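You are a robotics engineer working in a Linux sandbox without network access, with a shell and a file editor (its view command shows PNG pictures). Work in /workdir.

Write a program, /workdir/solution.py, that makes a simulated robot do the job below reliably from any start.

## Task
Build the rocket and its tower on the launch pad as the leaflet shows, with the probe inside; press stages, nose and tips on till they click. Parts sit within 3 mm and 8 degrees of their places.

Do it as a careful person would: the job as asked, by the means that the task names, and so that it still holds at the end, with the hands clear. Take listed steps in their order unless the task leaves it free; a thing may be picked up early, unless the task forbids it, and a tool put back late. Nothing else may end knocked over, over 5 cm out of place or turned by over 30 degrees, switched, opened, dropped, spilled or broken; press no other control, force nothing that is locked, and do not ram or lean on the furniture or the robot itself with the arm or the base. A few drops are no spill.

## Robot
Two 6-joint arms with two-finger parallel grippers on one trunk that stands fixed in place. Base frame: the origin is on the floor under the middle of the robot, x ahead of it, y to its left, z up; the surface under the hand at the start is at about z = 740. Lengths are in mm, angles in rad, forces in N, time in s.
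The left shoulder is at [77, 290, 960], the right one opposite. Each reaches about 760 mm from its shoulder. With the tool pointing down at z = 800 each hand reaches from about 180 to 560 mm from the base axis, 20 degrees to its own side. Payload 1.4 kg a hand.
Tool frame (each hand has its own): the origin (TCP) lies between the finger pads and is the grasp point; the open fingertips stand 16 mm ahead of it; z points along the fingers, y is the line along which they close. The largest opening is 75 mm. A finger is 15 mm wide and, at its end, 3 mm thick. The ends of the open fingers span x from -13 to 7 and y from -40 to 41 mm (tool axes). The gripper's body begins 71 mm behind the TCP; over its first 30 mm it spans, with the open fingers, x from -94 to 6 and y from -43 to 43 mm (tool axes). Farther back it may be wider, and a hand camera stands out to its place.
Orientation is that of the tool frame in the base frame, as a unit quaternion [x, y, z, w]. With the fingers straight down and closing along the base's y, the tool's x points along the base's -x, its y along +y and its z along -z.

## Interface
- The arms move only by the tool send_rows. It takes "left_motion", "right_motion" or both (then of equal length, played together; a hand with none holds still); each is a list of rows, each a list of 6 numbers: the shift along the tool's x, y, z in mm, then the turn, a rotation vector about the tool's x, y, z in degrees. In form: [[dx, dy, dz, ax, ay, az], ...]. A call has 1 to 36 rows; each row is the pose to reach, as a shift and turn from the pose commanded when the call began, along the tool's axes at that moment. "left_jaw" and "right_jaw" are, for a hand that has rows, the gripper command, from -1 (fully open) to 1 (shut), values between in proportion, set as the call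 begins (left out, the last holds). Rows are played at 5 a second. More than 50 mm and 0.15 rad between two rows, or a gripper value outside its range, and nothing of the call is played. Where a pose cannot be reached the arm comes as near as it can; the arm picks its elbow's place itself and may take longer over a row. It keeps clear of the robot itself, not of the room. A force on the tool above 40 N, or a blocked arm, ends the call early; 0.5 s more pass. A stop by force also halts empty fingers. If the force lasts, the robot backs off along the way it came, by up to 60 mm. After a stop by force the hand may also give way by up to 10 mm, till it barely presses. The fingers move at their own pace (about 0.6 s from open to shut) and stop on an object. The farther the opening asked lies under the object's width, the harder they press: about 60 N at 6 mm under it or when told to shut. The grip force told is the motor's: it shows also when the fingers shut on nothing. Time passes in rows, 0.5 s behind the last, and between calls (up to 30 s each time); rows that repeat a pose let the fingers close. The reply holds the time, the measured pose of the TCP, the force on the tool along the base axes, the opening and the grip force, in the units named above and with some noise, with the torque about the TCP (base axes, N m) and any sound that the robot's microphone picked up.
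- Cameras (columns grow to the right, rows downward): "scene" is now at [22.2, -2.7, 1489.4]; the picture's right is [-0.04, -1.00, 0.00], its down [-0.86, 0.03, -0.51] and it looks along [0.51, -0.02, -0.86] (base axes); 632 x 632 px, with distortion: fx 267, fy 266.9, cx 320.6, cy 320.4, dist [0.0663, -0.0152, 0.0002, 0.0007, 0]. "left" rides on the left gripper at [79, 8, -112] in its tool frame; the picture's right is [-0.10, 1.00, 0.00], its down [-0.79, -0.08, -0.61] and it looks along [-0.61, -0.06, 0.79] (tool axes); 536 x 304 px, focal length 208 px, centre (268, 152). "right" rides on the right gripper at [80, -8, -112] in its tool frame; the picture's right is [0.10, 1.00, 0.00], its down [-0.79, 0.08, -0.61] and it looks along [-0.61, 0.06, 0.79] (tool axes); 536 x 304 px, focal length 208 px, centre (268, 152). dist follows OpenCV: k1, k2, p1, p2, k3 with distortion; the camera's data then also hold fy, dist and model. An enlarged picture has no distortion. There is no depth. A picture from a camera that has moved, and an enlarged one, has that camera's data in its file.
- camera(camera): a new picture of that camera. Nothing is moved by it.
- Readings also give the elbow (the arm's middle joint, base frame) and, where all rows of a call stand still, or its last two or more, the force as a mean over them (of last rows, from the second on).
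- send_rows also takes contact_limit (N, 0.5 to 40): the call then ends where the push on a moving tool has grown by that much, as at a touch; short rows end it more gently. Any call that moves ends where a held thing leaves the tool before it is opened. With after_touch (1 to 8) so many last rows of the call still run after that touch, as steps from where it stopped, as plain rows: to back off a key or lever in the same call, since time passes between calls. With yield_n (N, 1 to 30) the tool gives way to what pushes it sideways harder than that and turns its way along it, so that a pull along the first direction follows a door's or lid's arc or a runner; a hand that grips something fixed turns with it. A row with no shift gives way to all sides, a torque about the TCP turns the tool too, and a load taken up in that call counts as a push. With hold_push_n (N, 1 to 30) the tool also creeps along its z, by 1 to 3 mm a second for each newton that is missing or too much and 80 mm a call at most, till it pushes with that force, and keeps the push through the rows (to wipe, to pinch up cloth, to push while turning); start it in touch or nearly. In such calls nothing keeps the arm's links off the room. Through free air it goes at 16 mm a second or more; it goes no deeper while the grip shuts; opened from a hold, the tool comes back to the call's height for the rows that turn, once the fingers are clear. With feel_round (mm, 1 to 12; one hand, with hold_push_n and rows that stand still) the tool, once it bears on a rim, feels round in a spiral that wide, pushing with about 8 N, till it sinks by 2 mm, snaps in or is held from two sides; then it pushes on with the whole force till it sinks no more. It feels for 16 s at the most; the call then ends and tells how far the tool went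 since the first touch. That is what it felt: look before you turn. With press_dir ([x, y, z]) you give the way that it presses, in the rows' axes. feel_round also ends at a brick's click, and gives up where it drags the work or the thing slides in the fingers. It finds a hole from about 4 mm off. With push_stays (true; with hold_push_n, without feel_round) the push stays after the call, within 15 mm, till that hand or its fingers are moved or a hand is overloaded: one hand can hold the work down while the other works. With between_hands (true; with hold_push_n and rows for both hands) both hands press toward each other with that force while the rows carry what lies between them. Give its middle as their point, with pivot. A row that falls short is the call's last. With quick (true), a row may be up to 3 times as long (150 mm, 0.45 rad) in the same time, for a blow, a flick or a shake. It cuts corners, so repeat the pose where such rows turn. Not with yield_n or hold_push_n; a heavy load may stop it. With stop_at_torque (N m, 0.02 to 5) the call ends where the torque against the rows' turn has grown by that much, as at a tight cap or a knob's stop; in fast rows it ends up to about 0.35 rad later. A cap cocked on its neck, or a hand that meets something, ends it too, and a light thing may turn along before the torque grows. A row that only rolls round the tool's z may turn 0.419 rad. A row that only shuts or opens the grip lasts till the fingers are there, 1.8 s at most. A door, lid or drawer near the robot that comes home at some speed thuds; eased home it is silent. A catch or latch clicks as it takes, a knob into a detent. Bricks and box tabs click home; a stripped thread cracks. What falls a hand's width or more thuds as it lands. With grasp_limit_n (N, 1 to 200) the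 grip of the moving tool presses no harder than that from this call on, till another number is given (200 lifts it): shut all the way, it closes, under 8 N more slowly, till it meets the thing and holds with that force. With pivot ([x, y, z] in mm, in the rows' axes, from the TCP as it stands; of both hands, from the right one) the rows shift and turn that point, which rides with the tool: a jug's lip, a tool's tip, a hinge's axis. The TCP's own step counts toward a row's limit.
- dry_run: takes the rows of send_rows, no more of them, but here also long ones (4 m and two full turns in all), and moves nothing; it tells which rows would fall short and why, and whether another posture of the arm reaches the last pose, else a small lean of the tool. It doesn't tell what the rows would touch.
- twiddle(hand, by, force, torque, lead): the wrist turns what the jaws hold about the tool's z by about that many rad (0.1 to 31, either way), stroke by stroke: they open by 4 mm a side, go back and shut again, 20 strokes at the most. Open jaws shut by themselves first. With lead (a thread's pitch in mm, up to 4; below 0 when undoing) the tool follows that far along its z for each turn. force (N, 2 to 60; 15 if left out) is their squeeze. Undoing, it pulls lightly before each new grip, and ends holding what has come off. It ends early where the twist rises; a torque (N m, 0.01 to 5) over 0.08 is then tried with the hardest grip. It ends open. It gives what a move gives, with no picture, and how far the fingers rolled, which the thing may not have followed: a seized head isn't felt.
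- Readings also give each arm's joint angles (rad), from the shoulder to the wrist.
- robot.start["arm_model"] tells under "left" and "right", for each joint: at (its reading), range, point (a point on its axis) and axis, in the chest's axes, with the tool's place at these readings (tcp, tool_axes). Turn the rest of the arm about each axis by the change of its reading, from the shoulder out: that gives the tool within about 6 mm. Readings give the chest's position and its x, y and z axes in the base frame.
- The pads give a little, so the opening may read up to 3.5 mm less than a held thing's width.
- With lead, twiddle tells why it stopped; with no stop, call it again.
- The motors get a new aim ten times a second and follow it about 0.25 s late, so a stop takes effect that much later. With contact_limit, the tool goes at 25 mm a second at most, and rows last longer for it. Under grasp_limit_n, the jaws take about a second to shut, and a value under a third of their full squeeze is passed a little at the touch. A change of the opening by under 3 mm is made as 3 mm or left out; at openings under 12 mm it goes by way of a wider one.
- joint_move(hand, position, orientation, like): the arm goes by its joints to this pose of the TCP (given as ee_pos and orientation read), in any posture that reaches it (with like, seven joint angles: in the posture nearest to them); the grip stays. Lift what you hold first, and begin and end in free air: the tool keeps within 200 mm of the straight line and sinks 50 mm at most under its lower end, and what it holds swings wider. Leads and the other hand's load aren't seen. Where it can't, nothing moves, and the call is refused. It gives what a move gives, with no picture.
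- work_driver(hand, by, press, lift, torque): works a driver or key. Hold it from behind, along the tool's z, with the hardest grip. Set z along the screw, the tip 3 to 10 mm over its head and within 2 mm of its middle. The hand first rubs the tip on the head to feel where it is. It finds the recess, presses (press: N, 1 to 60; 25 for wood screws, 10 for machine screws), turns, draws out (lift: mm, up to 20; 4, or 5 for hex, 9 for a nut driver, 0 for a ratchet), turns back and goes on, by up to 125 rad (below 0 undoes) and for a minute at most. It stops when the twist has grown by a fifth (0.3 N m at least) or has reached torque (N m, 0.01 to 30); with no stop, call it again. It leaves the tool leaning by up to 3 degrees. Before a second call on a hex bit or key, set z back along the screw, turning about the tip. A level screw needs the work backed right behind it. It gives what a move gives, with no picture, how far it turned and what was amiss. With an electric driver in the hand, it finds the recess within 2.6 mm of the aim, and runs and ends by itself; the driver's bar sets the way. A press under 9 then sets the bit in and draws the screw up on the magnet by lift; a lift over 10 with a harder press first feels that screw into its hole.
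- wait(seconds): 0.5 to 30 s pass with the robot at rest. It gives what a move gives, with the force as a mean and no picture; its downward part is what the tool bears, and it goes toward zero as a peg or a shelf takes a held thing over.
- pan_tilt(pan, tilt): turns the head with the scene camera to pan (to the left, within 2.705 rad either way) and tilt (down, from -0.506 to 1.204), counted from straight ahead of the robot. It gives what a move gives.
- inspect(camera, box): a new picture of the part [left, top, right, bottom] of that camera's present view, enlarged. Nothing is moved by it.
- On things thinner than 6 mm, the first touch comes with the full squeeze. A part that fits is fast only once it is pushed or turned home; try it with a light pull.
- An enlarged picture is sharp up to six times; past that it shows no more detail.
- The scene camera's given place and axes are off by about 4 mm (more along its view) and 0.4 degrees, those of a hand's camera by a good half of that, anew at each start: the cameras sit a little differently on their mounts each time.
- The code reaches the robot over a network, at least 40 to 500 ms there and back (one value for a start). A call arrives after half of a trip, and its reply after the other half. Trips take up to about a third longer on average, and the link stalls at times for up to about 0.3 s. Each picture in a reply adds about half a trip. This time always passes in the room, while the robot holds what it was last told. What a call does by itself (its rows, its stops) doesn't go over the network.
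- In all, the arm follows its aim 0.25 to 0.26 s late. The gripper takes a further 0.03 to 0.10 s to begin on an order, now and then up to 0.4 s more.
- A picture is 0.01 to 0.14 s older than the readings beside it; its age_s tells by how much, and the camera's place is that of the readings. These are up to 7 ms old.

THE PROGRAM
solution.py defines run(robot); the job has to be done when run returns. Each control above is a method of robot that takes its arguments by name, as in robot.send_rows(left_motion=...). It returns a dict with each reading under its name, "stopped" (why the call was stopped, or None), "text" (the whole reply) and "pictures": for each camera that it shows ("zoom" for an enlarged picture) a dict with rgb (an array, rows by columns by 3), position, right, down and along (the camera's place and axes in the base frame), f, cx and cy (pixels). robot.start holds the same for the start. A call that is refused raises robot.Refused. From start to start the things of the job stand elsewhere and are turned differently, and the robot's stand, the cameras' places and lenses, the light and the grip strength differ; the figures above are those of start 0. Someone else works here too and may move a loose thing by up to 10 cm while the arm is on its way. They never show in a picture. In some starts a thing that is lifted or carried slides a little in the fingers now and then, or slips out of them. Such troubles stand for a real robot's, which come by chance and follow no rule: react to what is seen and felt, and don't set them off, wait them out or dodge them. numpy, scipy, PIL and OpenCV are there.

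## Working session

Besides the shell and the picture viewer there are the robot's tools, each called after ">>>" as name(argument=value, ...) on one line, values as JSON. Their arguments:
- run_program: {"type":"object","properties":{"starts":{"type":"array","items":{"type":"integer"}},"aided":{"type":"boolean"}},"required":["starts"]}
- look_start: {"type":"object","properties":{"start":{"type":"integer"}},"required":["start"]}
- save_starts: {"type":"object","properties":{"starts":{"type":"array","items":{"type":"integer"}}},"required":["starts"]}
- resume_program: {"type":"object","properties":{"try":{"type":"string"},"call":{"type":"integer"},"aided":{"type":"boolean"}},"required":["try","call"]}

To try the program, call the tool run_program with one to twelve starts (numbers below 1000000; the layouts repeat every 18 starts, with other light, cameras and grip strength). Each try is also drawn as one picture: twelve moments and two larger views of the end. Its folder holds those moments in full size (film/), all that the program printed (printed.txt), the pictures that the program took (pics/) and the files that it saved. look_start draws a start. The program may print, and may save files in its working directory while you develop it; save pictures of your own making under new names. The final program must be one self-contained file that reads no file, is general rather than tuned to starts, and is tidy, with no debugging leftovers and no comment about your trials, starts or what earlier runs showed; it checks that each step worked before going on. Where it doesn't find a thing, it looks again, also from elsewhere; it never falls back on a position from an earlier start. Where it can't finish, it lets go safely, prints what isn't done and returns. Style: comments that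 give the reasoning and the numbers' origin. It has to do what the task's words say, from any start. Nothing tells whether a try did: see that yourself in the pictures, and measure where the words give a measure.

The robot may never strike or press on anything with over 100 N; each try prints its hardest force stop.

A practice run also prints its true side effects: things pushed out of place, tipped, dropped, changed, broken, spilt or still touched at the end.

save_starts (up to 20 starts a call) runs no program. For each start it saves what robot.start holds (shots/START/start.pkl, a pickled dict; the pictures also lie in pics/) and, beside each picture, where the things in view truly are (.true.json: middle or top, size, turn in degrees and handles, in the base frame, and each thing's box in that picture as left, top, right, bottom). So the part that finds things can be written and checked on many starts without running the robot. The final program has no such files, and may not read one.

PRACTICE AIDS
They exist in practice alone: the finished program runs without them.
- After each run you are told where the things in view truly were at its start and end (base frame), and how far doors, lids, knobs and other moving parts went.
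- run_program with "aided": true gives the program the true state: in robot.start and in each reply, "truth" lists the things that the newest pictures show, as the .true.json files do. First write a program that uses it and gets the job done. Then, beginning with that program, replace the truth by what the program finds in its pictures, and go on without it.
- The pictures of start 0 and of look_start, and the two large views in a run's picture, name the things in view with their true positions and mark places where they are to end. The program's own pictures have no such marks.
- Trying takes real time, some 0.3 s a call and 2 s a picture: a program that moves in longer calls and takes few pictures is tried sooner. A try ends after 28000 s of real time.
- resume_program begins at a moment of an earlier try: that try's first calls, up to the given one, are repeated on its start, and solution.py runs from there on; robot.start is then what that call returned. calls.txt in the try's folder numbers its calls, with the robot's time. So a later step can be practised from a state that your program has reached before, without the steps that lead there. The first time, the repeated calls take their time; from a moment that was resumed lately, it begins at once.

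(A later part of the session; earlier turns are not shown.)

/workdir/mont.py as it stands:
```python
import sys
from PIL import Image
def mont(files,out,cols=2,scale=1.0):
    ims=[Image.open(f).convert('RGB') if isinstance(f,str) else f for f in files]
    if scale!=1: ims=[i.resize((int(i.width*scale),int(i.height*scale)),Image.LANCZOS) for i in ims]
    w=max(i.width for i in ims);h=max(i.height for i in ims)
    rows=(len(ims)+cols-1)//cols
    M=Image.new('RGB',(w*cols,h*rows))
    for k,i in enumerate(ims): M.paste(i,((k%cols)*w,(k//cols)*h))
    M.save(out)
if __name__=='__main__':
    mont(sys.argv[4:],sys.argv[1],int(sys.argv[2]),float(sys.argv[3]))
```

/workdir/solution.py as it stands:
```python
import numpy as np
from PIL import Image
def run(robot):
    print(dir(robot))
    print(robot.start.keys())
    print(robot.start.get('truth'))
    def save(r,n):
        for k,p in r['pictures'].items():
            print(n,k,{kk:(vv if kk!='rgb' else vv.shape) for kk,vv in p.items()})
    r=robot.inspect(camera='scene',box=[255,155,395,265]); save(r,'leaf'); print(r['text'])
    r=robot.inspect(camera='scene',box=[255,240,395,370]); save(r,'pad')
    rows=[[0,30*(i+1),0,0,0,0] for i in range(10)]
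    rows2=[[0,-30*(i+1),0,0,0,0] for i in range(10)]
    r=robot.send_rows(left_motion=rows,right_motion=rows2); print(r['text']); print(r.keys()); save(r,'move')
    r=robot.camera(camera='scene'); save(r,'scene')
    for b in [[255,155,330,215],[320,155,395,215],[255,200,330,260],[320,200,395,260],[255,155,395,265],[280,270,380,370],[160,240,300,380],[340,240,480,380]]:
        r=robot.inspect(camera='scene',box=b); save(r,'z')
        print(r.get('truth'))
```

View /workdir/tmp/a.png

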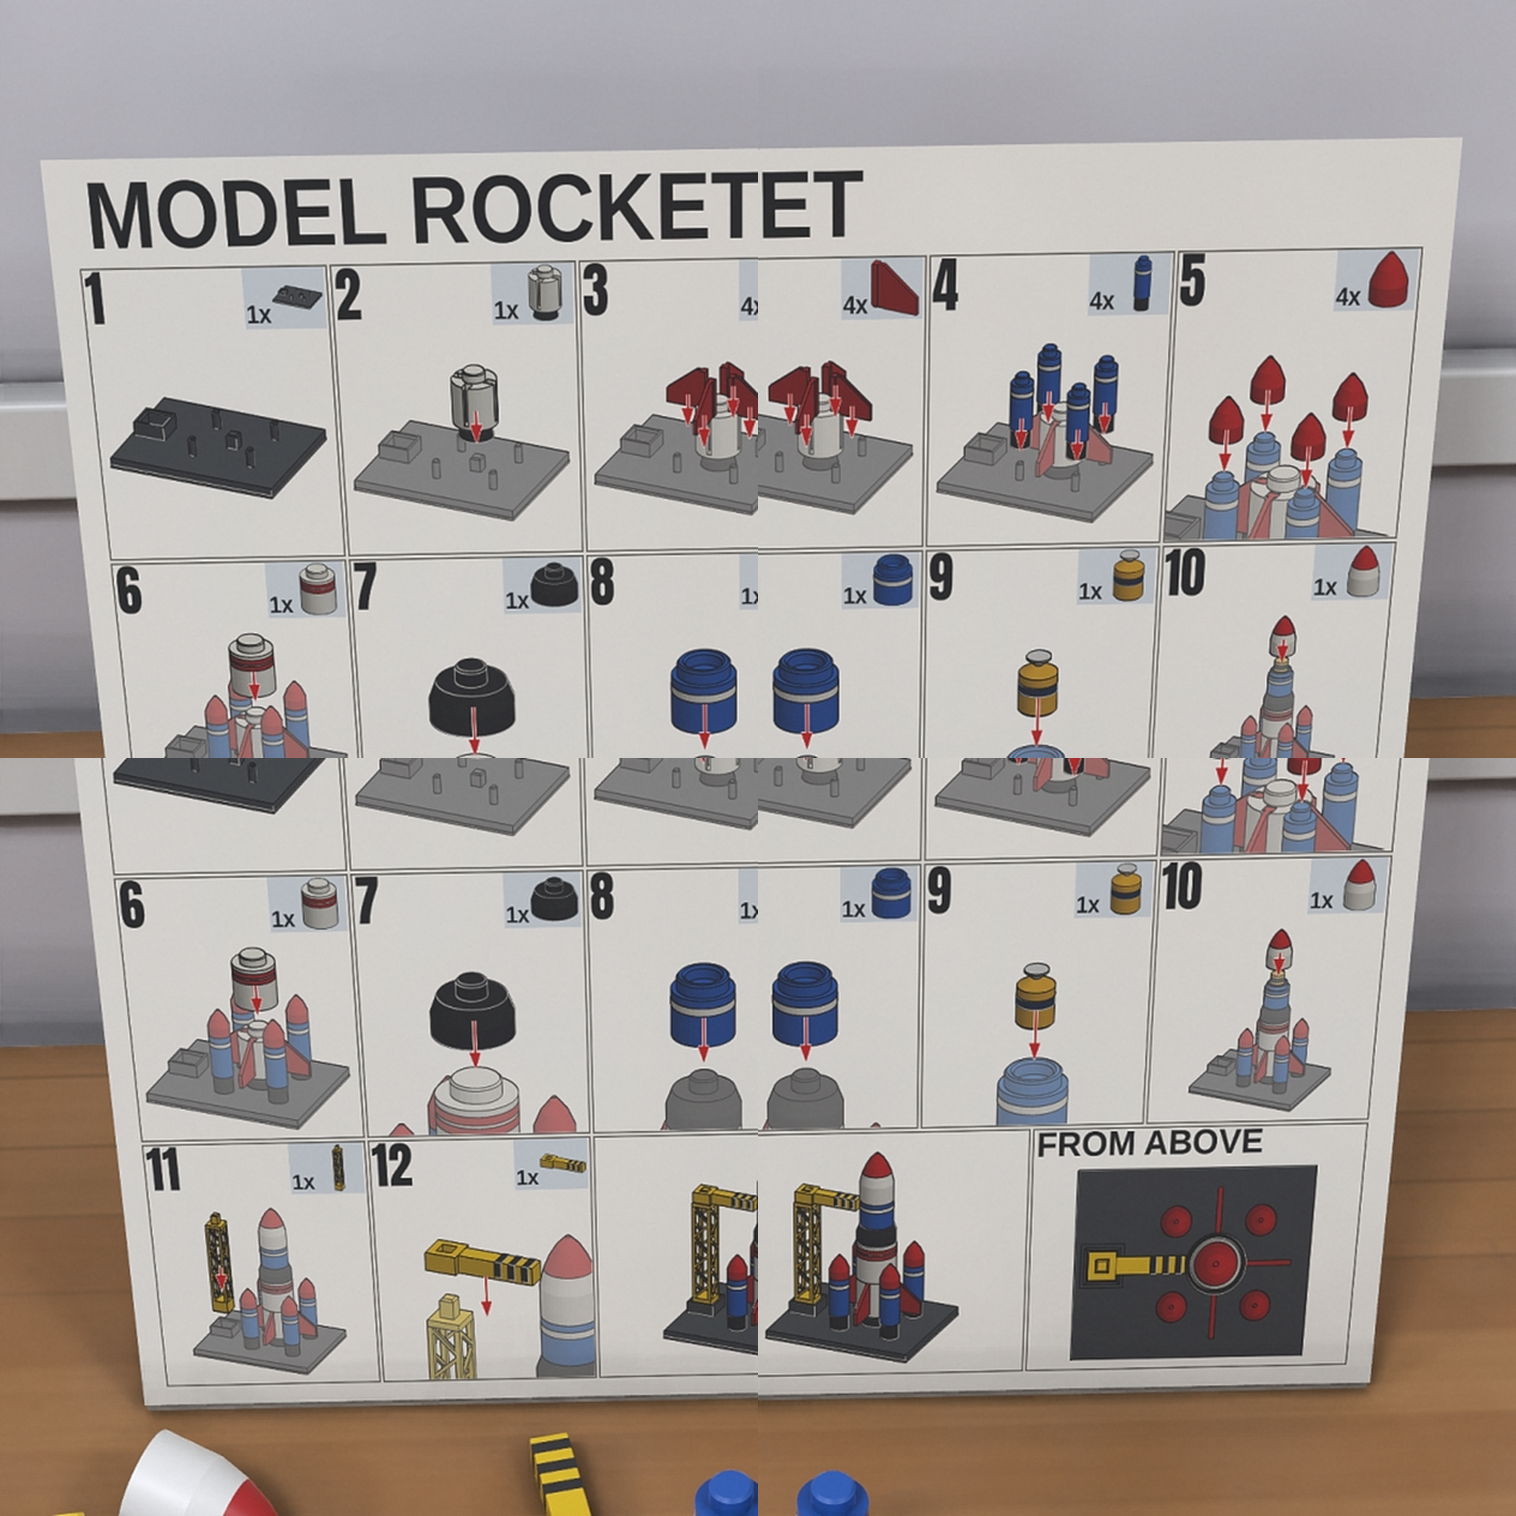

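View /workdir/tmp/b.png

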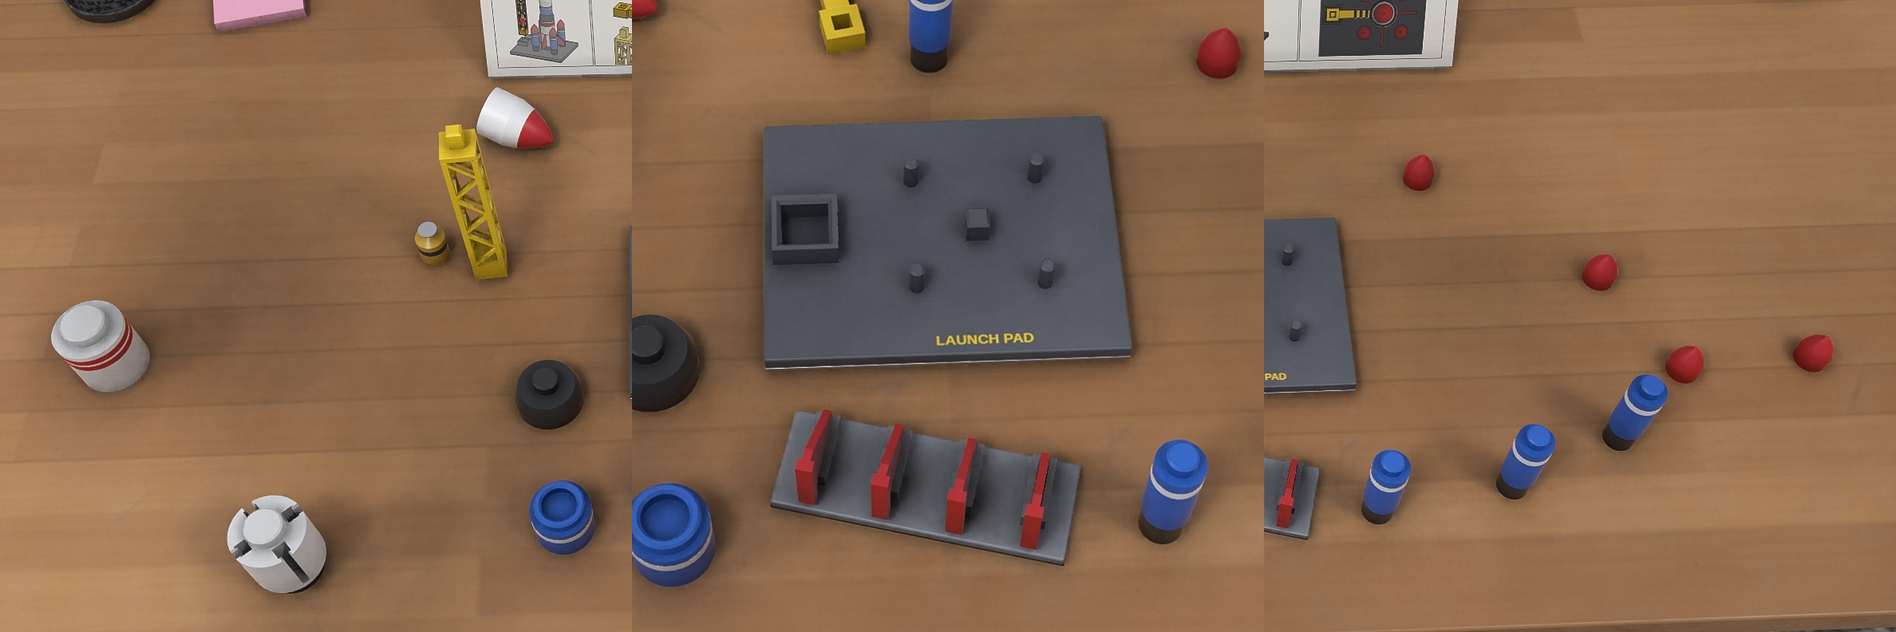

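```bash
cd /workdir; python3 -c "
import json,glob,pickle
for s in range(18):
    th={}
    for c in ['scene','left','right']:
        for t in json.load(open(f'shots/{s}/pics/000_{c}.true.json'))['things']:
            th[(t['name'],tuple(t['centre']))]=t
    d=pickle.load(open(f'shots/{s}/start.pkl','rb'))
    print('---',s,d['left_ee_pos'],d['right_ee_pos'],d['head pan, tilt'],d['chest position'],d['pictures']['scene']['position'],d['pictures']['scene']['f'],d['pictures']['left']['f'])
    print('; '.join('%s %s y%d%s'%(t['name'].split()[-1] if 'tank' not in t['name'] else t['name'][:5],[int(x) for x in t['centre']],t['yaw'],' TILT%d'%t['tilt'] if t['tilt'] else '') for k,t in sorted(th.items())))
"; python3 mont.py tmp/a.png 3 1 shots/{1,2,3,4,5,6}/pics/000_scene.png
```

```text
--- 0 [311.6, 122.5, 993.3] [301.3, -141.8, 1011.8] [-0.038, 1.033] [-0.0, -0.2, 959.8] [  22.2   -2.7 1489.4] 267.0 208.3
tower [558, 149, 817] y-85; lower [483, 416, 767] y57; cone [682, 130, 758] y-60 TILT104; fin [354, -88, 766] y-15; fin [363, -53, 766] y-15; fin [372, -18, 766] y-15; fin [381, 17, 766] y-15; tail [321, 264, 774] y-50; booster [346, -148, 777] y-145; booster [360, -242, 777] y161; booster [394, -323, 777] y-126; booster [638, -51, 777] y109; probe [571, 192, 755] y36; collar [440, 100, 755] y-103; arm [683, 4, 746] y11; upper [342, 87, 759] y-152
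--- 1 [268.1, 52.1, 957.9] [332.0, -213.6, 979.9] [-0.04, 1.068] [-0.0, 0.2, 960.0] [  19.9   -2.7 1487.1] 308.3 208.3
tower [389, 141, 817] y-123; lower [323, 206, 767] y-141; cone [579, -71, 758] y-125 TILT104; fin [257, -30, 766] y3; fin [259, -66, 766] y3; fin [261, -102, 766] y3; fin [262, -138, 766] y3; tail [572, 213, 774] y104; booster [349, -235, 777] y104; booster [365, -322, 777] y-29; booster [465, -183, 777] y54; booster [591, 21, 777] y64; probe [321, 286, 755] y7; collar [483, 237, 755] y127; arm [500, -271, 746] y-80; upper [367, 403, 759] y-17
--- 2 [303.8, 138.4, 1016.0] [308.1, -124.3, 957.8] [0.012, 0.97] [-0.1, -0.2, 959.9] [2.6200e+01 9.0000e-01 1.4938e+03] 285.1 208.3
tower [604, 164, 817] y-110; lower [579, 248, 767] y119; cone [629, 362, 758] y-114 TILT105; fin [388, 50, 766] y5; fin [391, 14, 766] y5; fin [395, -22, 766] y5; fin [398, -58, 766] y5; tail [414, 274, 774] y-117; booster [439, -185, 777] y38; booster [442, 187, 777] y-172; booster [478, -358, 777] y-128; booster [629, -155, 777] y139; probe [571, 379, 755] y-130; collar [372, 355, 755] y100; arm [514, -181, 746] y-143; upper [373, 174, 759] y162
--- 3 [266.3, 455.0, 1000.0] [305.2, -138.2, 1005.1] [-0.026, 1.026] [0.1, -0.1, 960.0] [  22.6   -1.8 1489.9] 316.6 208.3
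tower [607, 119, 817] y-114; lower [576, 392, 767] y-126; cone [507, 156, 758] y-142 TILT114; fin [359, -21, 766] y9; fin [365, -56, 766] y9; fin [370, -92, 766] y9; fin [376, -128, 766] y9; tail [393, 367, 774] y170; booster [357, -266, 777] y15; booster [394, -332, 777] y106; booster [428, -266, 777] y51; booster [621, -9, 777] y-119; probe [414, 128, 755] y142; collar [320, 121, 755] y-90; arm [543, -222, 746] y-34; upper [628, 179, 759] y27
--- 4 [273.6, 4.1, 958.9] [319.3, -330.2, 956.9] [-0.209, 1.117] [-0.0, -0.0, 960.0] [  15.1  -13.  1484. ] 253.4 208.3
tower [482, 74, 817] y-118; lower [378, 111, 767] y15; cone [295, -11, 758] y-58 TILT104; fin [211, -80, 766] y8; fin [217, -116, 766] y8; fin [222, -152, 766] y8; fin [227, -187, 766] y8; tail [303, 76, 774] y105; booster [242, -372, 777] y133; booster [301, -201, 777] y129; booster [403, -586, 777] y-76; booster [476, -265, 777] y67; probe [498, 254, 755] y124; collar [301, 284, 755] y54; arm [401, -269, 746] y139; upper [290, 156, 759] y176
--- 5 [268.0, 51.1, 958.2] [283.3, -176.2, 997.8] [-0.215, 0.977] [0.0, 0.1, 960.0] [  24.1  -15.2 1493.4] 243.9 208.3
tip [409, -253, 754] y-68; tower [631, 95, 817] y-73; lower [568, 262, 767] y72; cone [398, 223, 758] y-156 TILT114; fin [381, -142, 766] y0; fin [381, -106, 766] y0; fin [381, -70, 766] y0; fin [381, -34, 766] y0; tail [683, -109, 774] y178; booster [411, -434, 777] y132; booster [430, -370, 777] y-134; booster [647, -247, 777] y-112; probe [452, 137, 755] y-102; collar [555, 60, 755] y1; arm [495, -320, 746] y-7; upper [458, 57, 759] y10
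--- 6 [318.3, 232.8, 956.7] [326.3, -79.6, 957.4] [-0.014, 0.997] [0.3, -0.1, 959.8] [ 2.450e+01 -9.000e-01  1.492e+03] 303.1 208.3
tower [665, 153, 817] y-54; lower [648, 222, 767] y23; cone [668, -1, 758] y-21 TILT114; fin [341, 123, 766] y-3; fin [343, 159, 766] y-3; fin [345, 194, 766] y-3; fin [347, 230, 766] y-3; tail [433, 404, 774] y124; booster [343, -53, 777] y28; booster [357, 28, 777] y1; booster [418, -283, 777] y-77; booster [505, -444, 777] y55; probe [547, 204, 755] y62; collar [320, 344, 755] y86; arm [536, -160, 746] y-71; upper [439, 211, 759] y88
--- 7 [264.6, 59.3, 958.3] [331.5, -212.1, 957.3] [-0.218, 1.119] [0.0, 0.1, 960.1] [  14.9  -13.4 1483.9] 235.1 208.3
tower [484, 162, 817] y-116; lower [401, 115, 767] y74; cone [535, -54, 758] y98 TILT104; fin [214, 12, 766] y34; fin [234, -18, 766] y34; fin [254, -48, 766] y34; fin [273, -78, 766] y34; tail [307, 127, 774] y-125; booster [206, -229, 777] y85; booster [363, -201, 777] y-5; booster [453, -246, 777] y166; booster [524, -148, 777] y32; probe [534, 118, 755] y82; collar [520, 283, 755] y-177; arm [525, -350, 746] y-115; upper [261, 321, 759] y170
--- 8 [310.2, 119.5, 987.0] [298.6, -149.3, 988.6] [-0.042, 1.045] [-0.1, 0.0, 960.0] [  21.3   -2.8 1488.6] 245.1 208.3
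tower [473, 121, 817] y-74; lower [447, 206, 767] y-26; cone [539, 125, 758] y131 TILT114; fin [301, 18, 766] y13; fin [309, -17, 766] y13; fin [317, -52, 766] y13; fin [325, -87, 766] y13; tail [350, 298, 774] y-97; booster [273, -299, 777] y-62; booster [336, -185, 777] y-150; booster [392, -360, 777] y-156; booster [401, -259, 777] y-175; probe [252, 257, 755] y-45; collar [394, 417, 755] y-51; arm [503, -315, 746] y172; upper [552, 228, 759] y160
--- 9 [288.4, 166.6, 980.2] [268.2, -454.0, 994.2] [0.005, 0.941] [-0.1, -0.0, 959.9] [2.800e+01 4.000e-01 1.496e+03] 293.1 208.3
tower [564, 237, 817] y-97; lower [666, 332, 767] y-98; cone [391, 250, 758] y163 TILT104; fin [381, 99, 766] y6; fin [385, 64, 766] y6; fin [389, 28, 766] y6; fin [393, -8, 766] y6; tail [698, 159, 774] y-31; booster [425, -164, 777] y-119; booster [429, -416, 777] y16; booster [470, -320, 777] y97; booster [521, -352, 777] y92; probe [455, 126, 755] y95; collar [442, 388, 755] y33; arm [525, -103, 746] y8; upper [324, 170, 759] y5
--- 10 [284.9, 173.6, 1020.9] [317.5, -103.0, 958.4] [0.169, 1.026] [-0.1, -0.1, 960.0] [  21.6   11.6 1489.9] 308.9 208.3
tower [456, 200, 817] y-109; lower [391, 257, 767] y150; cone [530, 407, 758] y-121 TILT110; fin [317, 45, 766] y-23; fin [332, 78, 766] y-23; fin [346, 111, 766] y-23; fin [360, 144, 766] y-23; tail [424, 344, 774] y56; booster [333, -120, 777] y-86; booster [496, -276, 777] y-25; booster [506, -76, 777] y-118; booster [577, -124, 777] y39; probe [624, 170, 755] y123; collar [377, 441, 755] y-3; arm [523, -187, 746] y175; upper [576, 283, 759] y-108
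--- 11 [278.0, 183.9, 1014.1] [285.2, -430.8, 955.9] [-0.054, 1.093] [-0.0, -0.1, 960.0] [  18.1   -3.5 1485.5] 300.8 208.3
tower [656, 204, 817] y-111; lower [521, 370, 767] y17; cone [651, 301, 758] y-35 TILT104; fin [361, -20, 766] y14; fin [370, -55, 766] y14; fin [379, -90, 766] y14; fin [388, -125, 766] y14; tail [341, 137, 774] y-121; booster [359, -316, 777] y-101; booster [471, -394, 777] y-119; booster [550, -323, 777] y125; booster [679, 21, 777] y73; probe [626, 148, 755] y153; collar [464, 137, 755] y-81; arm [632, -181, 746] y-66; upper [462, 282, 759] y-66
--- 12 [256.1, 92.6, 1021.7] [290.6, -166.5, 979.0] [-0.04, 0.969] [-0.0, 0.2, 959.9] [  26.2   -2.9 1494. ] 265.7 208.3
tower [524, 153, 817] y-126; lower [354, 122, 767] y65; cone [560, 381, 758] y-117 TILT114; fin [348, 7, 766] y6; fin [352, -29, 766] y6; fin [355, -65, 766] y6; fin [359, -100, 766] y6; tail [637, 117, 774] y80; booster [346, -160, 777] y129; booster [503, -166, 777] y-40; booster [531, -348, 777] y-43; booster [589, -137, 777] y147; probe [409, 367, 755] y20; collar [402, 232, 755] y18; arm [521, -466, 746] y-176; upper [339, 370, 759] y-114
--- 13 [316.6, 239.3, 956.9] [281.5, -431.5, 954.3] [0.18, 1.068] [-0.1, 0.0, 960.1] [  18.8   11.7 1487.1] 233.2 208.3
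tower [687, 201, 817] y-68; lower [415, 467, 767] y87; cone [690, 340, 758] y83 TILT114; fin [433, 50, 766] y-1; fin [434, 86, 766] y-1; fin [435, 122, 766] y-1; fin [436, 158, 766] y-1; tail [570, 344, 774] y-101; booster [402, -1, 777] y-103; booster [506, 210, 777] y-43; booster [579, -209, 777] y98; booster [690, -45, 777] y-73; probe [384, 263, 755] y-5; collar [332, 366, 755] y-138; arm [612, -86, 746] y174; upper [489, 288, 759] y-42
--- 14 [293.2, 163.7, 1013.5] [278.1, -436.5, 995.0] [0.278, 1.115] [0.2, -0.1, 959.9] [  14.1   17.1 1484. ] 263.1 208.3
tower [463, 241, 817] y-78; lower [338, 476, 767] y-2; cone [431, 470, 758] y42 TILT105; fin [338, 13, 766] y-5; fin [341, 49, 766] y-5; fin [344, 85, 766] y-5; fin [347, 121, 766] y-5; tail [386, 240, 774] y155; booster [350, -63, 777] y170; booster [362, -260, 777] y-122; booster [653, -248, 777] y180; booster [658, -42, 777] y-34; probe [303, 319, 755] y-147; collar [575, 325, 755] y167; arm [643, -120, 746] y8; upper [676, 74, 759] y180
--- 15 [303.0, 138.2, 957.7] [307.7, -123.6, 957.6] [0.086, 1.004] [-0.0, -0.0, 960.1] [  23.8    5.9 1491.4] 306.5 208.3
tower [522, 131, 817] y-105; lower [486, 377, 767] y113; cone [421, 239, 758] y-170 TILT114; fin [438, -115, 766] y-2; fin [439, -79, 766] y-2; fin [440, -43, 766] y-2; fin [441, -7, 766] y-2; tail [390, 144, 774] y-4; booster [333, -45, 777] y148; booster [555, -246, 777] y-108; booster [583, -133, 777] y-39; booster [621, -240, 777] y-101; probe [416, 59, 755] y138; collar [651, 310, 755] y143; arm [383, -267, 746] y-89; upper [720, 227, 759] y65
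--- 16 [298.2, 154.5, 1004.2] [287.7, -168.3, 980.0] [-0.122, 1.077] [-0.1, -0.0, 960.0] [  18.8   -8.  1486.5] 242.8 208.3
tower [521, 151, 817] y-72; lower [576, 260, 767] y26; cone [395, 237, 758] y82 TILT104; fin [296, -77, 766] y-14; fin [304, -42, 766] y-14; fin [313, -7, 766] y-14; fin [322, 28, 766] y-14; tail [423, 320, 774] y115; booster [287, -263, 777] y7; booster [356, -304, 777] y163; booster [569, -371, 777] y16; booster [613, -298, 777] y-109; probe [306, 111, 755] y129; collar [606, 63, 755] y109; arm [465, -301, 746] y63; upper [433, 112, 759] y-3
--- 17 [345.0, 254.6, 991.3] [284.3, -428.5, 955.6] [0.204, 1.124] [0.2, 0.0, 959.9] [  14.7   12.6 1483.5] 249.9 208.3
tower [580, 207, 817] y-114; lower [482, 458, 767] y15; cone [687, 202, 758] y16 TILT105; fin [417, 113, 766] y2; fin [419, 77, 766] y2; fin [420, 41, 766] y2; fin [421, 5, 766] y2; tail [491, 234, 774] y-70; booster [361, 233, 777] y-9; booster [379, -79, 777] y-31; booster [646, -273, 777] y-26; booster [732, -44, 777] y90; probe [609, 324, 755] y-19; collar [351, 435, 755] y-102; arm [551, -124, 746] y155; upper [399, 323, 759] y-117
```

View /workdir/tmp/a.png

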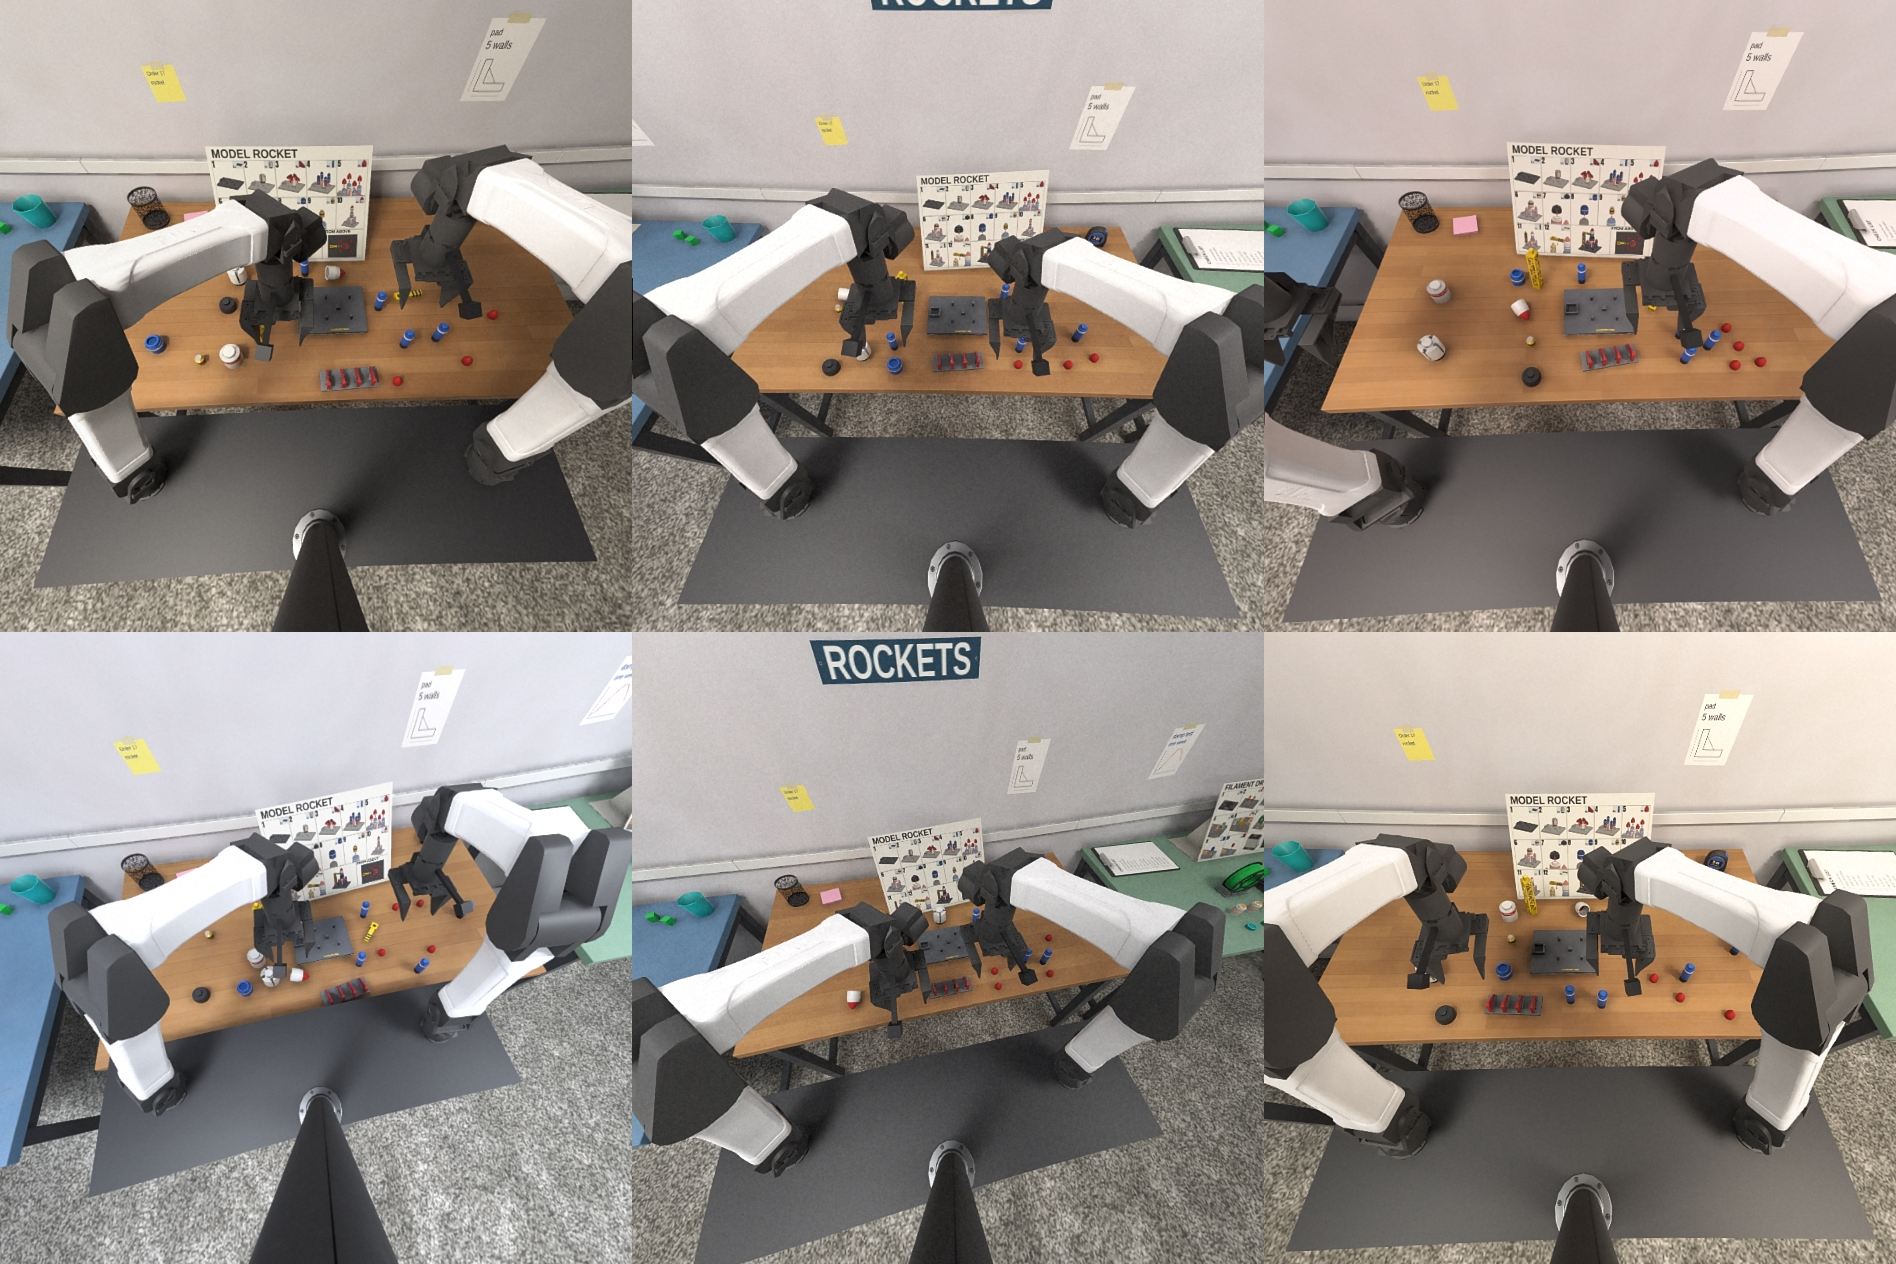

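```bash
cd /workdir; cat > kin_test.py <<'EOF'
import pickle, numpy as np
from scipy.spatial.transform import Rotation as Rot
np.set_printoptions(precision=3,suppress=True,linewidth=150)
def fk(m,q,full=False):
    R=np.eye(3);t=np.zeros(3);pts=[];axs=[]
    for j in [0,1,3,4,5,6]:
        a=np.array(m['axis'][j]);a=a/np.linalg.norm(a);p=np.array(m['point'][j])
        pts.append(R@p+t);axs.append(R@a)
        Rj=Rot.from_rotvec(a*(q[j]-m['at'][j])).as_matrix()
        t=t+R@(p-Rj@p);R=R@Rj
    if full: return R@np.array(m['tcp'])+t,R@np.array(m['tool_axes']).T,pts,axs
    return R@np.array(m['tcp'])+t,R@np.array(m['tool_axes']).T
for h in ['left','right']:
  for s in [0,4,9]:
    d=pickle.load(open(f'shots/{s}/start.pkl','rb'))
    m=d['arm_model'][h]
    p,R,pts,axs=fk(m,[0,0,0,np.pi/2,np.pi/2,np.pi/2,0],True)
    print(h,s,p,R.ravel());print(np.array(pts).ravel());print(np.array(axs).ravel())
  d=pickle.load(open(f'shots/0/start.pkl','rb'));m=d['arm_model'][h]
  for s in range(0,18,3):
    e=pickle.load(open(f'shots/{s}/start.pkl','rb'))
    p,R=fk(m,e[h+'_joint angles'])
    Rr=Rot.from_quat(e[h+'_orientation']).as_matrix()
    c=e['pictures'][h]
    Rc=np.array([c['right'],c['down'],c['along']]).T
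    print(p+[0,0,960]-e[h+'_ee_pos'],np.degrees(Rot.from_matrix(R@Rr.T).as_rotvec()),Rr.T@(c['position']-e[h+'_ee_pos']),(Rr.T@Rc).T.ravel())
EOF
python3 kin_test.py
```

```text
left 0 [281.004 299.977  83.72 ] [-1. -0. -0. -0.  1.  0.  0.  0. -1.]
[ 60.    300.    -40.9    80.014 299.959  -0.     80.003 299.961 264.009 324.997 299.976 323.994 364.526 300.083 249.96  325.006 300.001 214.69 ]
[ 0.  0. -1. -0.  1.  0. -0.  1.  0. -0.  1.  0.  1.  0.  0.  0. -0.  1.]
left 4 [281.054 300.058  83.68 ] [-1. -0.  0.  0.  1. -0. -0. -0. -1.]
[ 60.    300.    -40.9    80.066 299.981   0.     80.006 299.96  263.989 325.045 300.007 324.006 364.507 299.98  249.968 325.027 300.012 214.698]
[ 0.  0. -1.  0.  1.  0.  0.  1. -0.  0.  1. -0.  1.  0.  0. -0.  0.  1.]
left 9 [280.979 299.959  83.65 ] [-1.  0. -0.  0.  1. -0.  0. -0. -1.]
[ 60.    300.    -40.9    79.992 299.977   0.     80.016 299.937 263.973 324.993 299.928 323.969 364.504 299.975 249.959 324.952 300.018 214.667]
[ 0.  0. -1.  0.  1.  0.  0.  1. -0.  0.  1.  0.  1. -0. -0.  0.  0.  1.]
[ 0.088 -0.364 -0.318] [ 0.036  0.045 -0.049] [  79.546    7.059 -111.701] [-0.099  0.995 -0.001 -0.787 -0.079 -0.612 -0.609 -0.06   0.791]
[-0.119  0.156 -0.183] [-0.06  -0.009  0.064] [  79.926    8.048 -111.477] [-0.096  0.995  0.001 -0.786 -0.075 -0.614 -0.611 -0.059  0.789]
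[-0.194  0.021 -0.174] [-0.073  0.019 -0.051] [  79.331    8.331 -111.631] [-0.099  0.995  0.003 -0.788 -0.076 -0.611 -0.608 -0.062  0.791]
[0.076 0.186 0.351] [-0.007 -0.009  0.006] [  79.779    8.281 -111.751] [-0.099  0.995  0.001 -0.788 -0.078 -0.611 -0.608 -0.061  0.791]
[ 0.006 -0.191 -0.065] [ 0.022 -0.105 -0.051] [  79.398    7.505 -111.866] [-0.097  0.995  0.001 -0.787 -0.076 -0.612 -0.609 -0.061  0.791]
[-0.289 -0.003 -0.194] [0.058 0.039 0.007] [  79.061    7.641 -111.408] [-0.099  0.995  0.001 -0.786 -0.078 -0.613 -0.61  -0.061  0.79 ]
right 0 [ 280.977 -300.043   83.727] [-1.  0. -0.  0.  1.  0.  0.  0. -1.]
[  60.    -300.     -40.9     80.008 -299.997    0.      80.029 -299.98   264.038  325.029 -299.999  323.947  364.491 -300.071  249.995  325.018
 -299.993  214.646]
[ 0.  0.  1.  0.  1.  0.  0.  1. -0.  0.  1.  0. -1.  0.  0. -0.  0. -1.]
right 4 [ 281.006 -299.984   83.701] [-1. -0. -0. -0.  1. -0.  0.  0. -1.]
[  60.    -300.     -40.9     79.99  -299.963    0.      80.023 -299.941  263.977  325.059 -299.915  324.001  364.547 -299.941  250.03   325.021
 -300.002  214.699]
[ 0.  0.  1. -0.  1.  0. -0.  1. -0. -0.  1. -0. -1. -0.  0. -0. -0. -1.]
right 9 [ 280.984 -300.004   83.705] [-1. -0.  0. -0.  1.  0.  0.  0. -1.]
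[  60.    -300.     -40.9     80.014 -300.017    0.      79.964 -299.961  263.957  324.977 -299.995  324.016  364.482 -299.98   250.002  324.958
 -300.027  214.715]
[ 0.  0.  1.  0.  1.  0.  0.  1.  0.  0.  1.  0. -1.  0.  0.  0.  0. -1.]
[-0.155  0.054 -0.122] [-0.082  0.094 -0.001] [  79.353   -7.032 -112.405] [ 0.097  0.995  0.    -0.787  0.077 -0.612 -0.609  0.059  0.791]
[-0.222 -0.531 -0.374] [-0.045  0.077  0.055] [  79.486   -8.174 -112.39 ] [ 0.099  0.995 -0.001 -0.785  0.077 -0.614 -0.611  0.062  0.789]
[-0.141  0.005 -0.075] [-0.029  0.046  0.054] [  79.808   -7.964 -112.134] [ 0.096  0.995  0.001 -0.788  0.077 -0.61  -0.608  0.058  0.792]
[0.135 0.049 0.129] [ 0.048 -0.037 -0.116] [  79.164   -8.308 -112.396] [ 0.095  0.995 -0.    -0.788  0.075 -0.611 -0.608  0.058  0.792]
[ 0.14  -0.238  0.096] [-0.103  0.022 -0.175] [  79.559   -7.157 -112.384] [ 0.097  0.995  0.002 -0.788  0.078 -0.61  -0.608  0.057  0.792]
[ 0.187 -0.46  -0.183] [-0.086  0.007  0.057] [  79.714   -7.732 -112.266] [ 0.097  0.995  0.001 -0.786  0.077 -0.613 -0.61   0.059  0.79 ]
```

```bash
cd /workdir; cat > dev.py <<'EOF'
import numpy as np, time, pickle, os
from scipy.spatial.transform import Rotation as Rot
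np.set_printoptions(precision=2,suppress=True,linewidth=170)
def rv(v): return Rot.from_rotvec(v).as_matrix()
def logR(R): return Rot.from_matrix(R).as_rotvec()
DOWN=np.diag([-1.,1,-1])
def tool(yaw,lean=0,roll=0):
    return rv([0,0,np.radians(yaw)])@rv([0,-np.radians(lean),0])@rv([np.radians(roll),0,0])@DOWN
class Arm:
    def __init__(s,robot,name):
        s.robot=robot;s.name=name;s.r=robot.start
        s.p,s.R=s.read(robot.start)
    def read(s,r): return np.array(r[s.name+'_ee_pos']),Rot.from_quat(r[s.name+'_orientation']).as_matrix()
    def rows(s,p,R,step=40,ang=0.13,hold=0):
        d=s.R.T@(np.array(p)-s.p);w=logR(s.R.T@R)
        n=max(1,int(np.ceil(max(np.linalg.norm(d)/step,np.linalg.norm(w)/ang))))
        rows=[list(d*k/n)+list(np.degrees(w)*k/n) for k in range(1,n+1)]
        return [[float(x) for x in r] for r in rows+[rows[-1]]*hold]
    def go(s,p,R=None,jaw=None,step=40,hold=0,**kw):
        if R is None: R=s.R
        a={s.name+'_motion':s.rows(p,R,step,hold=hold)}
        if jaw is not None: a[s.name+'_jaw']=jaw
        t=time.time()
        r=s.robot.send_rows(**a,**kw); s.r=r
        s.p=np.array(p,float);s.R=R
        pm,Rm=s.read(r)
        print(s.name,'t',r['clock'],'real %.1f'%(time.time()-t),'cmd',s.p,'err',pm-s.p,np.degrees(logR(Rm@R.T)),'F',r[s.name+'_contact_force'],'w',r[s.name+'_gripper_width'],r['stopped'],'q',r[s.name+'_joint angles'])
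        return r
EOF
cat > body.py <<'EOF'
def run(robot):
    print(os.getcwd(),os.cpu_count(),os.path.exists('/workdir/dev.py'))
    L=Arm(robot,'left');R=Arm(robot,'right')
    log=[]
    def shot(c,box=None):
        t=time.time()
        r=robot.camera(camera=c) if box is None else robot.inspect(camera=c,box=box)
        print('pic',c,r['clock'],'real %.1f'%(time.time()-t),list(r.keys())[:6],len(r.keys()))
        log.append(r)
        return r
    L.go([250,450,1000],tool(0))
    R.go([300,-200,1000],tool(0))
    # small steps: friction
    for d in [[1,0,0],[1,0,0],[1,0,0],[2,0,0],[-1,0,0],[-1,0,0],[-2,0,0],[-2,0,0],[-2,0,0],[0,0,2],[0,0,2],[0,0,2],[0,0,2],[0,0,-2],[0,0,-2],[0,0,-2],[0,0,-2],[0,2,0],[0,2,0],[0,2,0],[0,-2,0],[0,-2,0],[0,-2,0]]:
        R.go(R.p+d)
    r=robot.wait(seconds=2);print(r['text'])
    for p,y,l in [([450,-60,900],0,0),([480,-60,880],0,20),([480,-60,860],30,30),([480,-60,860],60,30),([480,-60,860],90,20),([480,-60,860],120,0),([480,-100,860],-20,30)]:
        r=R.go(p,tool(y,l))
        if 'short' in r['text']: print(r['text'])
        shot('right');shot('scene',[270,230,390,350])
    print(r['text'])
    shot('right',[180,40,360,142])
    print(robot.dry_run(right_motion=R.rows([720,-44,800],tool(20,0),step=1000,ang=5))['text'])
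    print(robot.dry_run(right_motion=R.rows([720,-44,800],tool(20,50),step=1000,ang=5))['text'])
    pickle.dump(log,open('log.pkl','wb'))
EOF
cat dev.py body.py > solution.py
```

```text
(no output)
```

>>> run_program(starts=[0])

```text
start 0: the program crashed; ended at 26 s after 28 calls; force stops 0; side effects: none; picture: runs/003_start0/film.png
truly, at the start (base frame, mm): rocket tail middle [321.0, 264.0, 774.0], turned -50.0 degrees; rocket fin middle [381.0, 17.0, 766.0], turned -15.0 degrees; rocket fin middle [372.0, -18.0, 766.0], turned -15.0 degrees; rocket fin middle [363.0, -53.0, 766.0], turned -15.0 degrees; rocket fin middle [354.0, -88.0, 766.0], turned -15.0 degrees; space probe middle [571.0, 192.0, 755.0], turned 36.0 degrees; side booster middle [638.0, -51.0, 777.0], turned 109.0 degrees; side booster middle [394.0, -323.0, 777.0], turned -126.0 degrees; side booster middle [360.0, -242.0, 777.0], turned 161.0 degrees; side booster middle [346.0, -148.0, 777.0], turned -145.0 degrees; launch tower middle [558.0, 149.0, 817.0], turned -85.0 degrees; tower arm middle [683.0, 4.0, 746.0], turned 11.0 degrees; lower tank middle [483.0, 416.0, 767.0], turned 57.0 degrees; tapered collar middle [440.0, 100.0, 755.0], turned -103.0 degrees; upper tank middle [342.0, 87.0, 759.0], turned -152.0 degrees; nose cone middle [682.0, 130.0, 758.0], turned -60.0 degrees
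truly, at the end (base frame, mm): rocket tail middle [321.0, 264.0, 774.0], turned -50.0 degrees; rocket fin middle [381.0, 17.0, 766.0], turned -15.0 degrees; rocket fin middle [372.0, -18.0, 766.0], turned -15.0 degrees; rocket fin middle [363.0, -53.0, 766.0], turned -15.0 degrees; rocket fin middle [354.0, -88.0, 766.0], turned -15.0 degrees; space probe middle [571.0, 192.0, 755.0], turned 36.0 degrees; side booster middle [638.0, -51.0, 777.0], turned 109.0 degrees; side booster middle [394.0, -323.0, 777.0], turned -126.0 degrees; side booster middle [360.0, -242.0, 777.0], turned 161.0 degrees; side booster middle [346.0, -148.0, 777.0], turned -145.0 degrees; launch tower middle [558.0, 149.0, 817.0], turned -85.0 degrees; tower arm middle [683.0, 4.0, 746.0], turned 11.0 degrees; lower tank middle [483.0, 416.0, 767.0], turned 57.0 degrees; tapered collar middle [440.0, 100.0, 755.0], turned -103.0 degrees; upper tank middle [342.0, 87.0, 759.0], turned -152.0 degrees; nose cone middle [682.0, 130.0, 758.0], turned -60.0 degrees
7. -198. 1000.] err [ 0.6 -0.4 -1.2] [-0.34  0.8   0.  ] F [1.9, 0.9, 0.2] w 75.1 None q [0.347, 0.119, 0.0, 1.628, 1.41, 1.573, 0.346]
right t 18.1 real 0.4 cmd [ 297. -196. 1000.] err [ 0.3 -1.9 -1.2] [-0.34  0.8   0.11] F [2.3, 0.1, -0.5] w 75.1 None q [0.349, 0.119, 0.0, 1.628, 1.41, 1.571, 0.347]
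right t 19.0 real 0.5 cmd [ 297. -194. 1000.] err [-0.1 -2.7 -1.3] [-0.34  0.8   0.11] F [1.7, -0.5, -0.1] w 75.1 None q [0.353, 0.119, 0.0, 1.628, 1.41, 1.571, 0.353]
right t 19.8 real 0.4 cmd [ 297. -196. 1000.] err [ 0.  -0.7 -1.4] [-0.34  0.8   0.  ] F [1.7, -0.1, 0.2] w 75.1 None q [0.353, 0.119, 0.0, 1.628, 1.41, 1.573, 0.353]
right t 20.6 real 0.4 cmd [ 297. -198. 1000.] err [ 0.3  0.8 -1.6] [-0.34  0.8  -0.11] F [1.4, 0.5, 1.2] w 75.1 None q [0.351, 0.119, 0.0, 1.628, 1.41, 1.573, 0.353]
right t 21.3 real 0.4 cmd [ 297. -200. 1000.] err [ 0.6  2.3 -1.6] [-0.34  0.69 -0.23] F [2.7, 1.0, 1.5] w 75.1 None q [0.349, 0.119, 0.0, 1.628, 1.408, 1.573, 0.351]
clock: 23.9
left_ee_pos: [246.7, 451.0, 1000.5]
left_orientation: [0.0, 1.0, 0.007, -0.001]
left_contact_force: [-2.4, -1.8, -1.1]
left_mean force: [-1.91, -1.61, -1.43]
left_moment: [0.03, 0.0, 0.03]
left_gripper_width: 75.1
left_finger_force: 0.1
left_joint angles: [-0.572, 0.01, 0.0, 1.733, 1.391, 1.585, -0.571]
left_elbow: [78.9, 312.1, 1223.9]
right_ee_pos: [297.3, -197.8, 998.5]
right_orientation: [0.002, 1.0, -0.003, -0.006]
right_contact_force: [2.9, 1.1, 1.6]
right_mean force: [2.6, 1.17, 1.47]
right_moment: [-0.01, 0.04, -0.02]
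right_gripper_width: 75.1
right_finger_force: 0.1
right_joint angles: [0.347, 0.119, 0.0, 1.628, 1.408, 1.573, 0.351]
right_elbow: [107.9, -283.0, 1222.0]
chest position: [-0.0, -0.2, 959.8]
chest axes: [[1.0, 0.0, 0.0], [0.0, 1.0, 0.0], [0.0, 0.0, 1.0]]
head pan, tilt: [-0.038, 1.033]
right t 25.7 real 1.3 cmd [450. -60. 900.] err [6.4 3.3 2.8] [ 1.26 -2.29  0.57] F [-3.0, -1.3, -2.1] w 75.1 None q [0.504, 1.012, 0.0, 0.62, 1.463, 1.571, 0.496]
Traceback (most recent call last):
  File "solution.py", line 48, in run
    shot('right');shot('scene',[270,230,390,350])
    ~~~~^^^^^^^^^
  File "solution.py", line 36, in shot
    print('pic',c,r['clock'],'real %.1f'%(time.time()-t),list(r.keys())[:6],len(r.keys()))
                  ~^^^^^^^^^
KeyError: 'clock'
```

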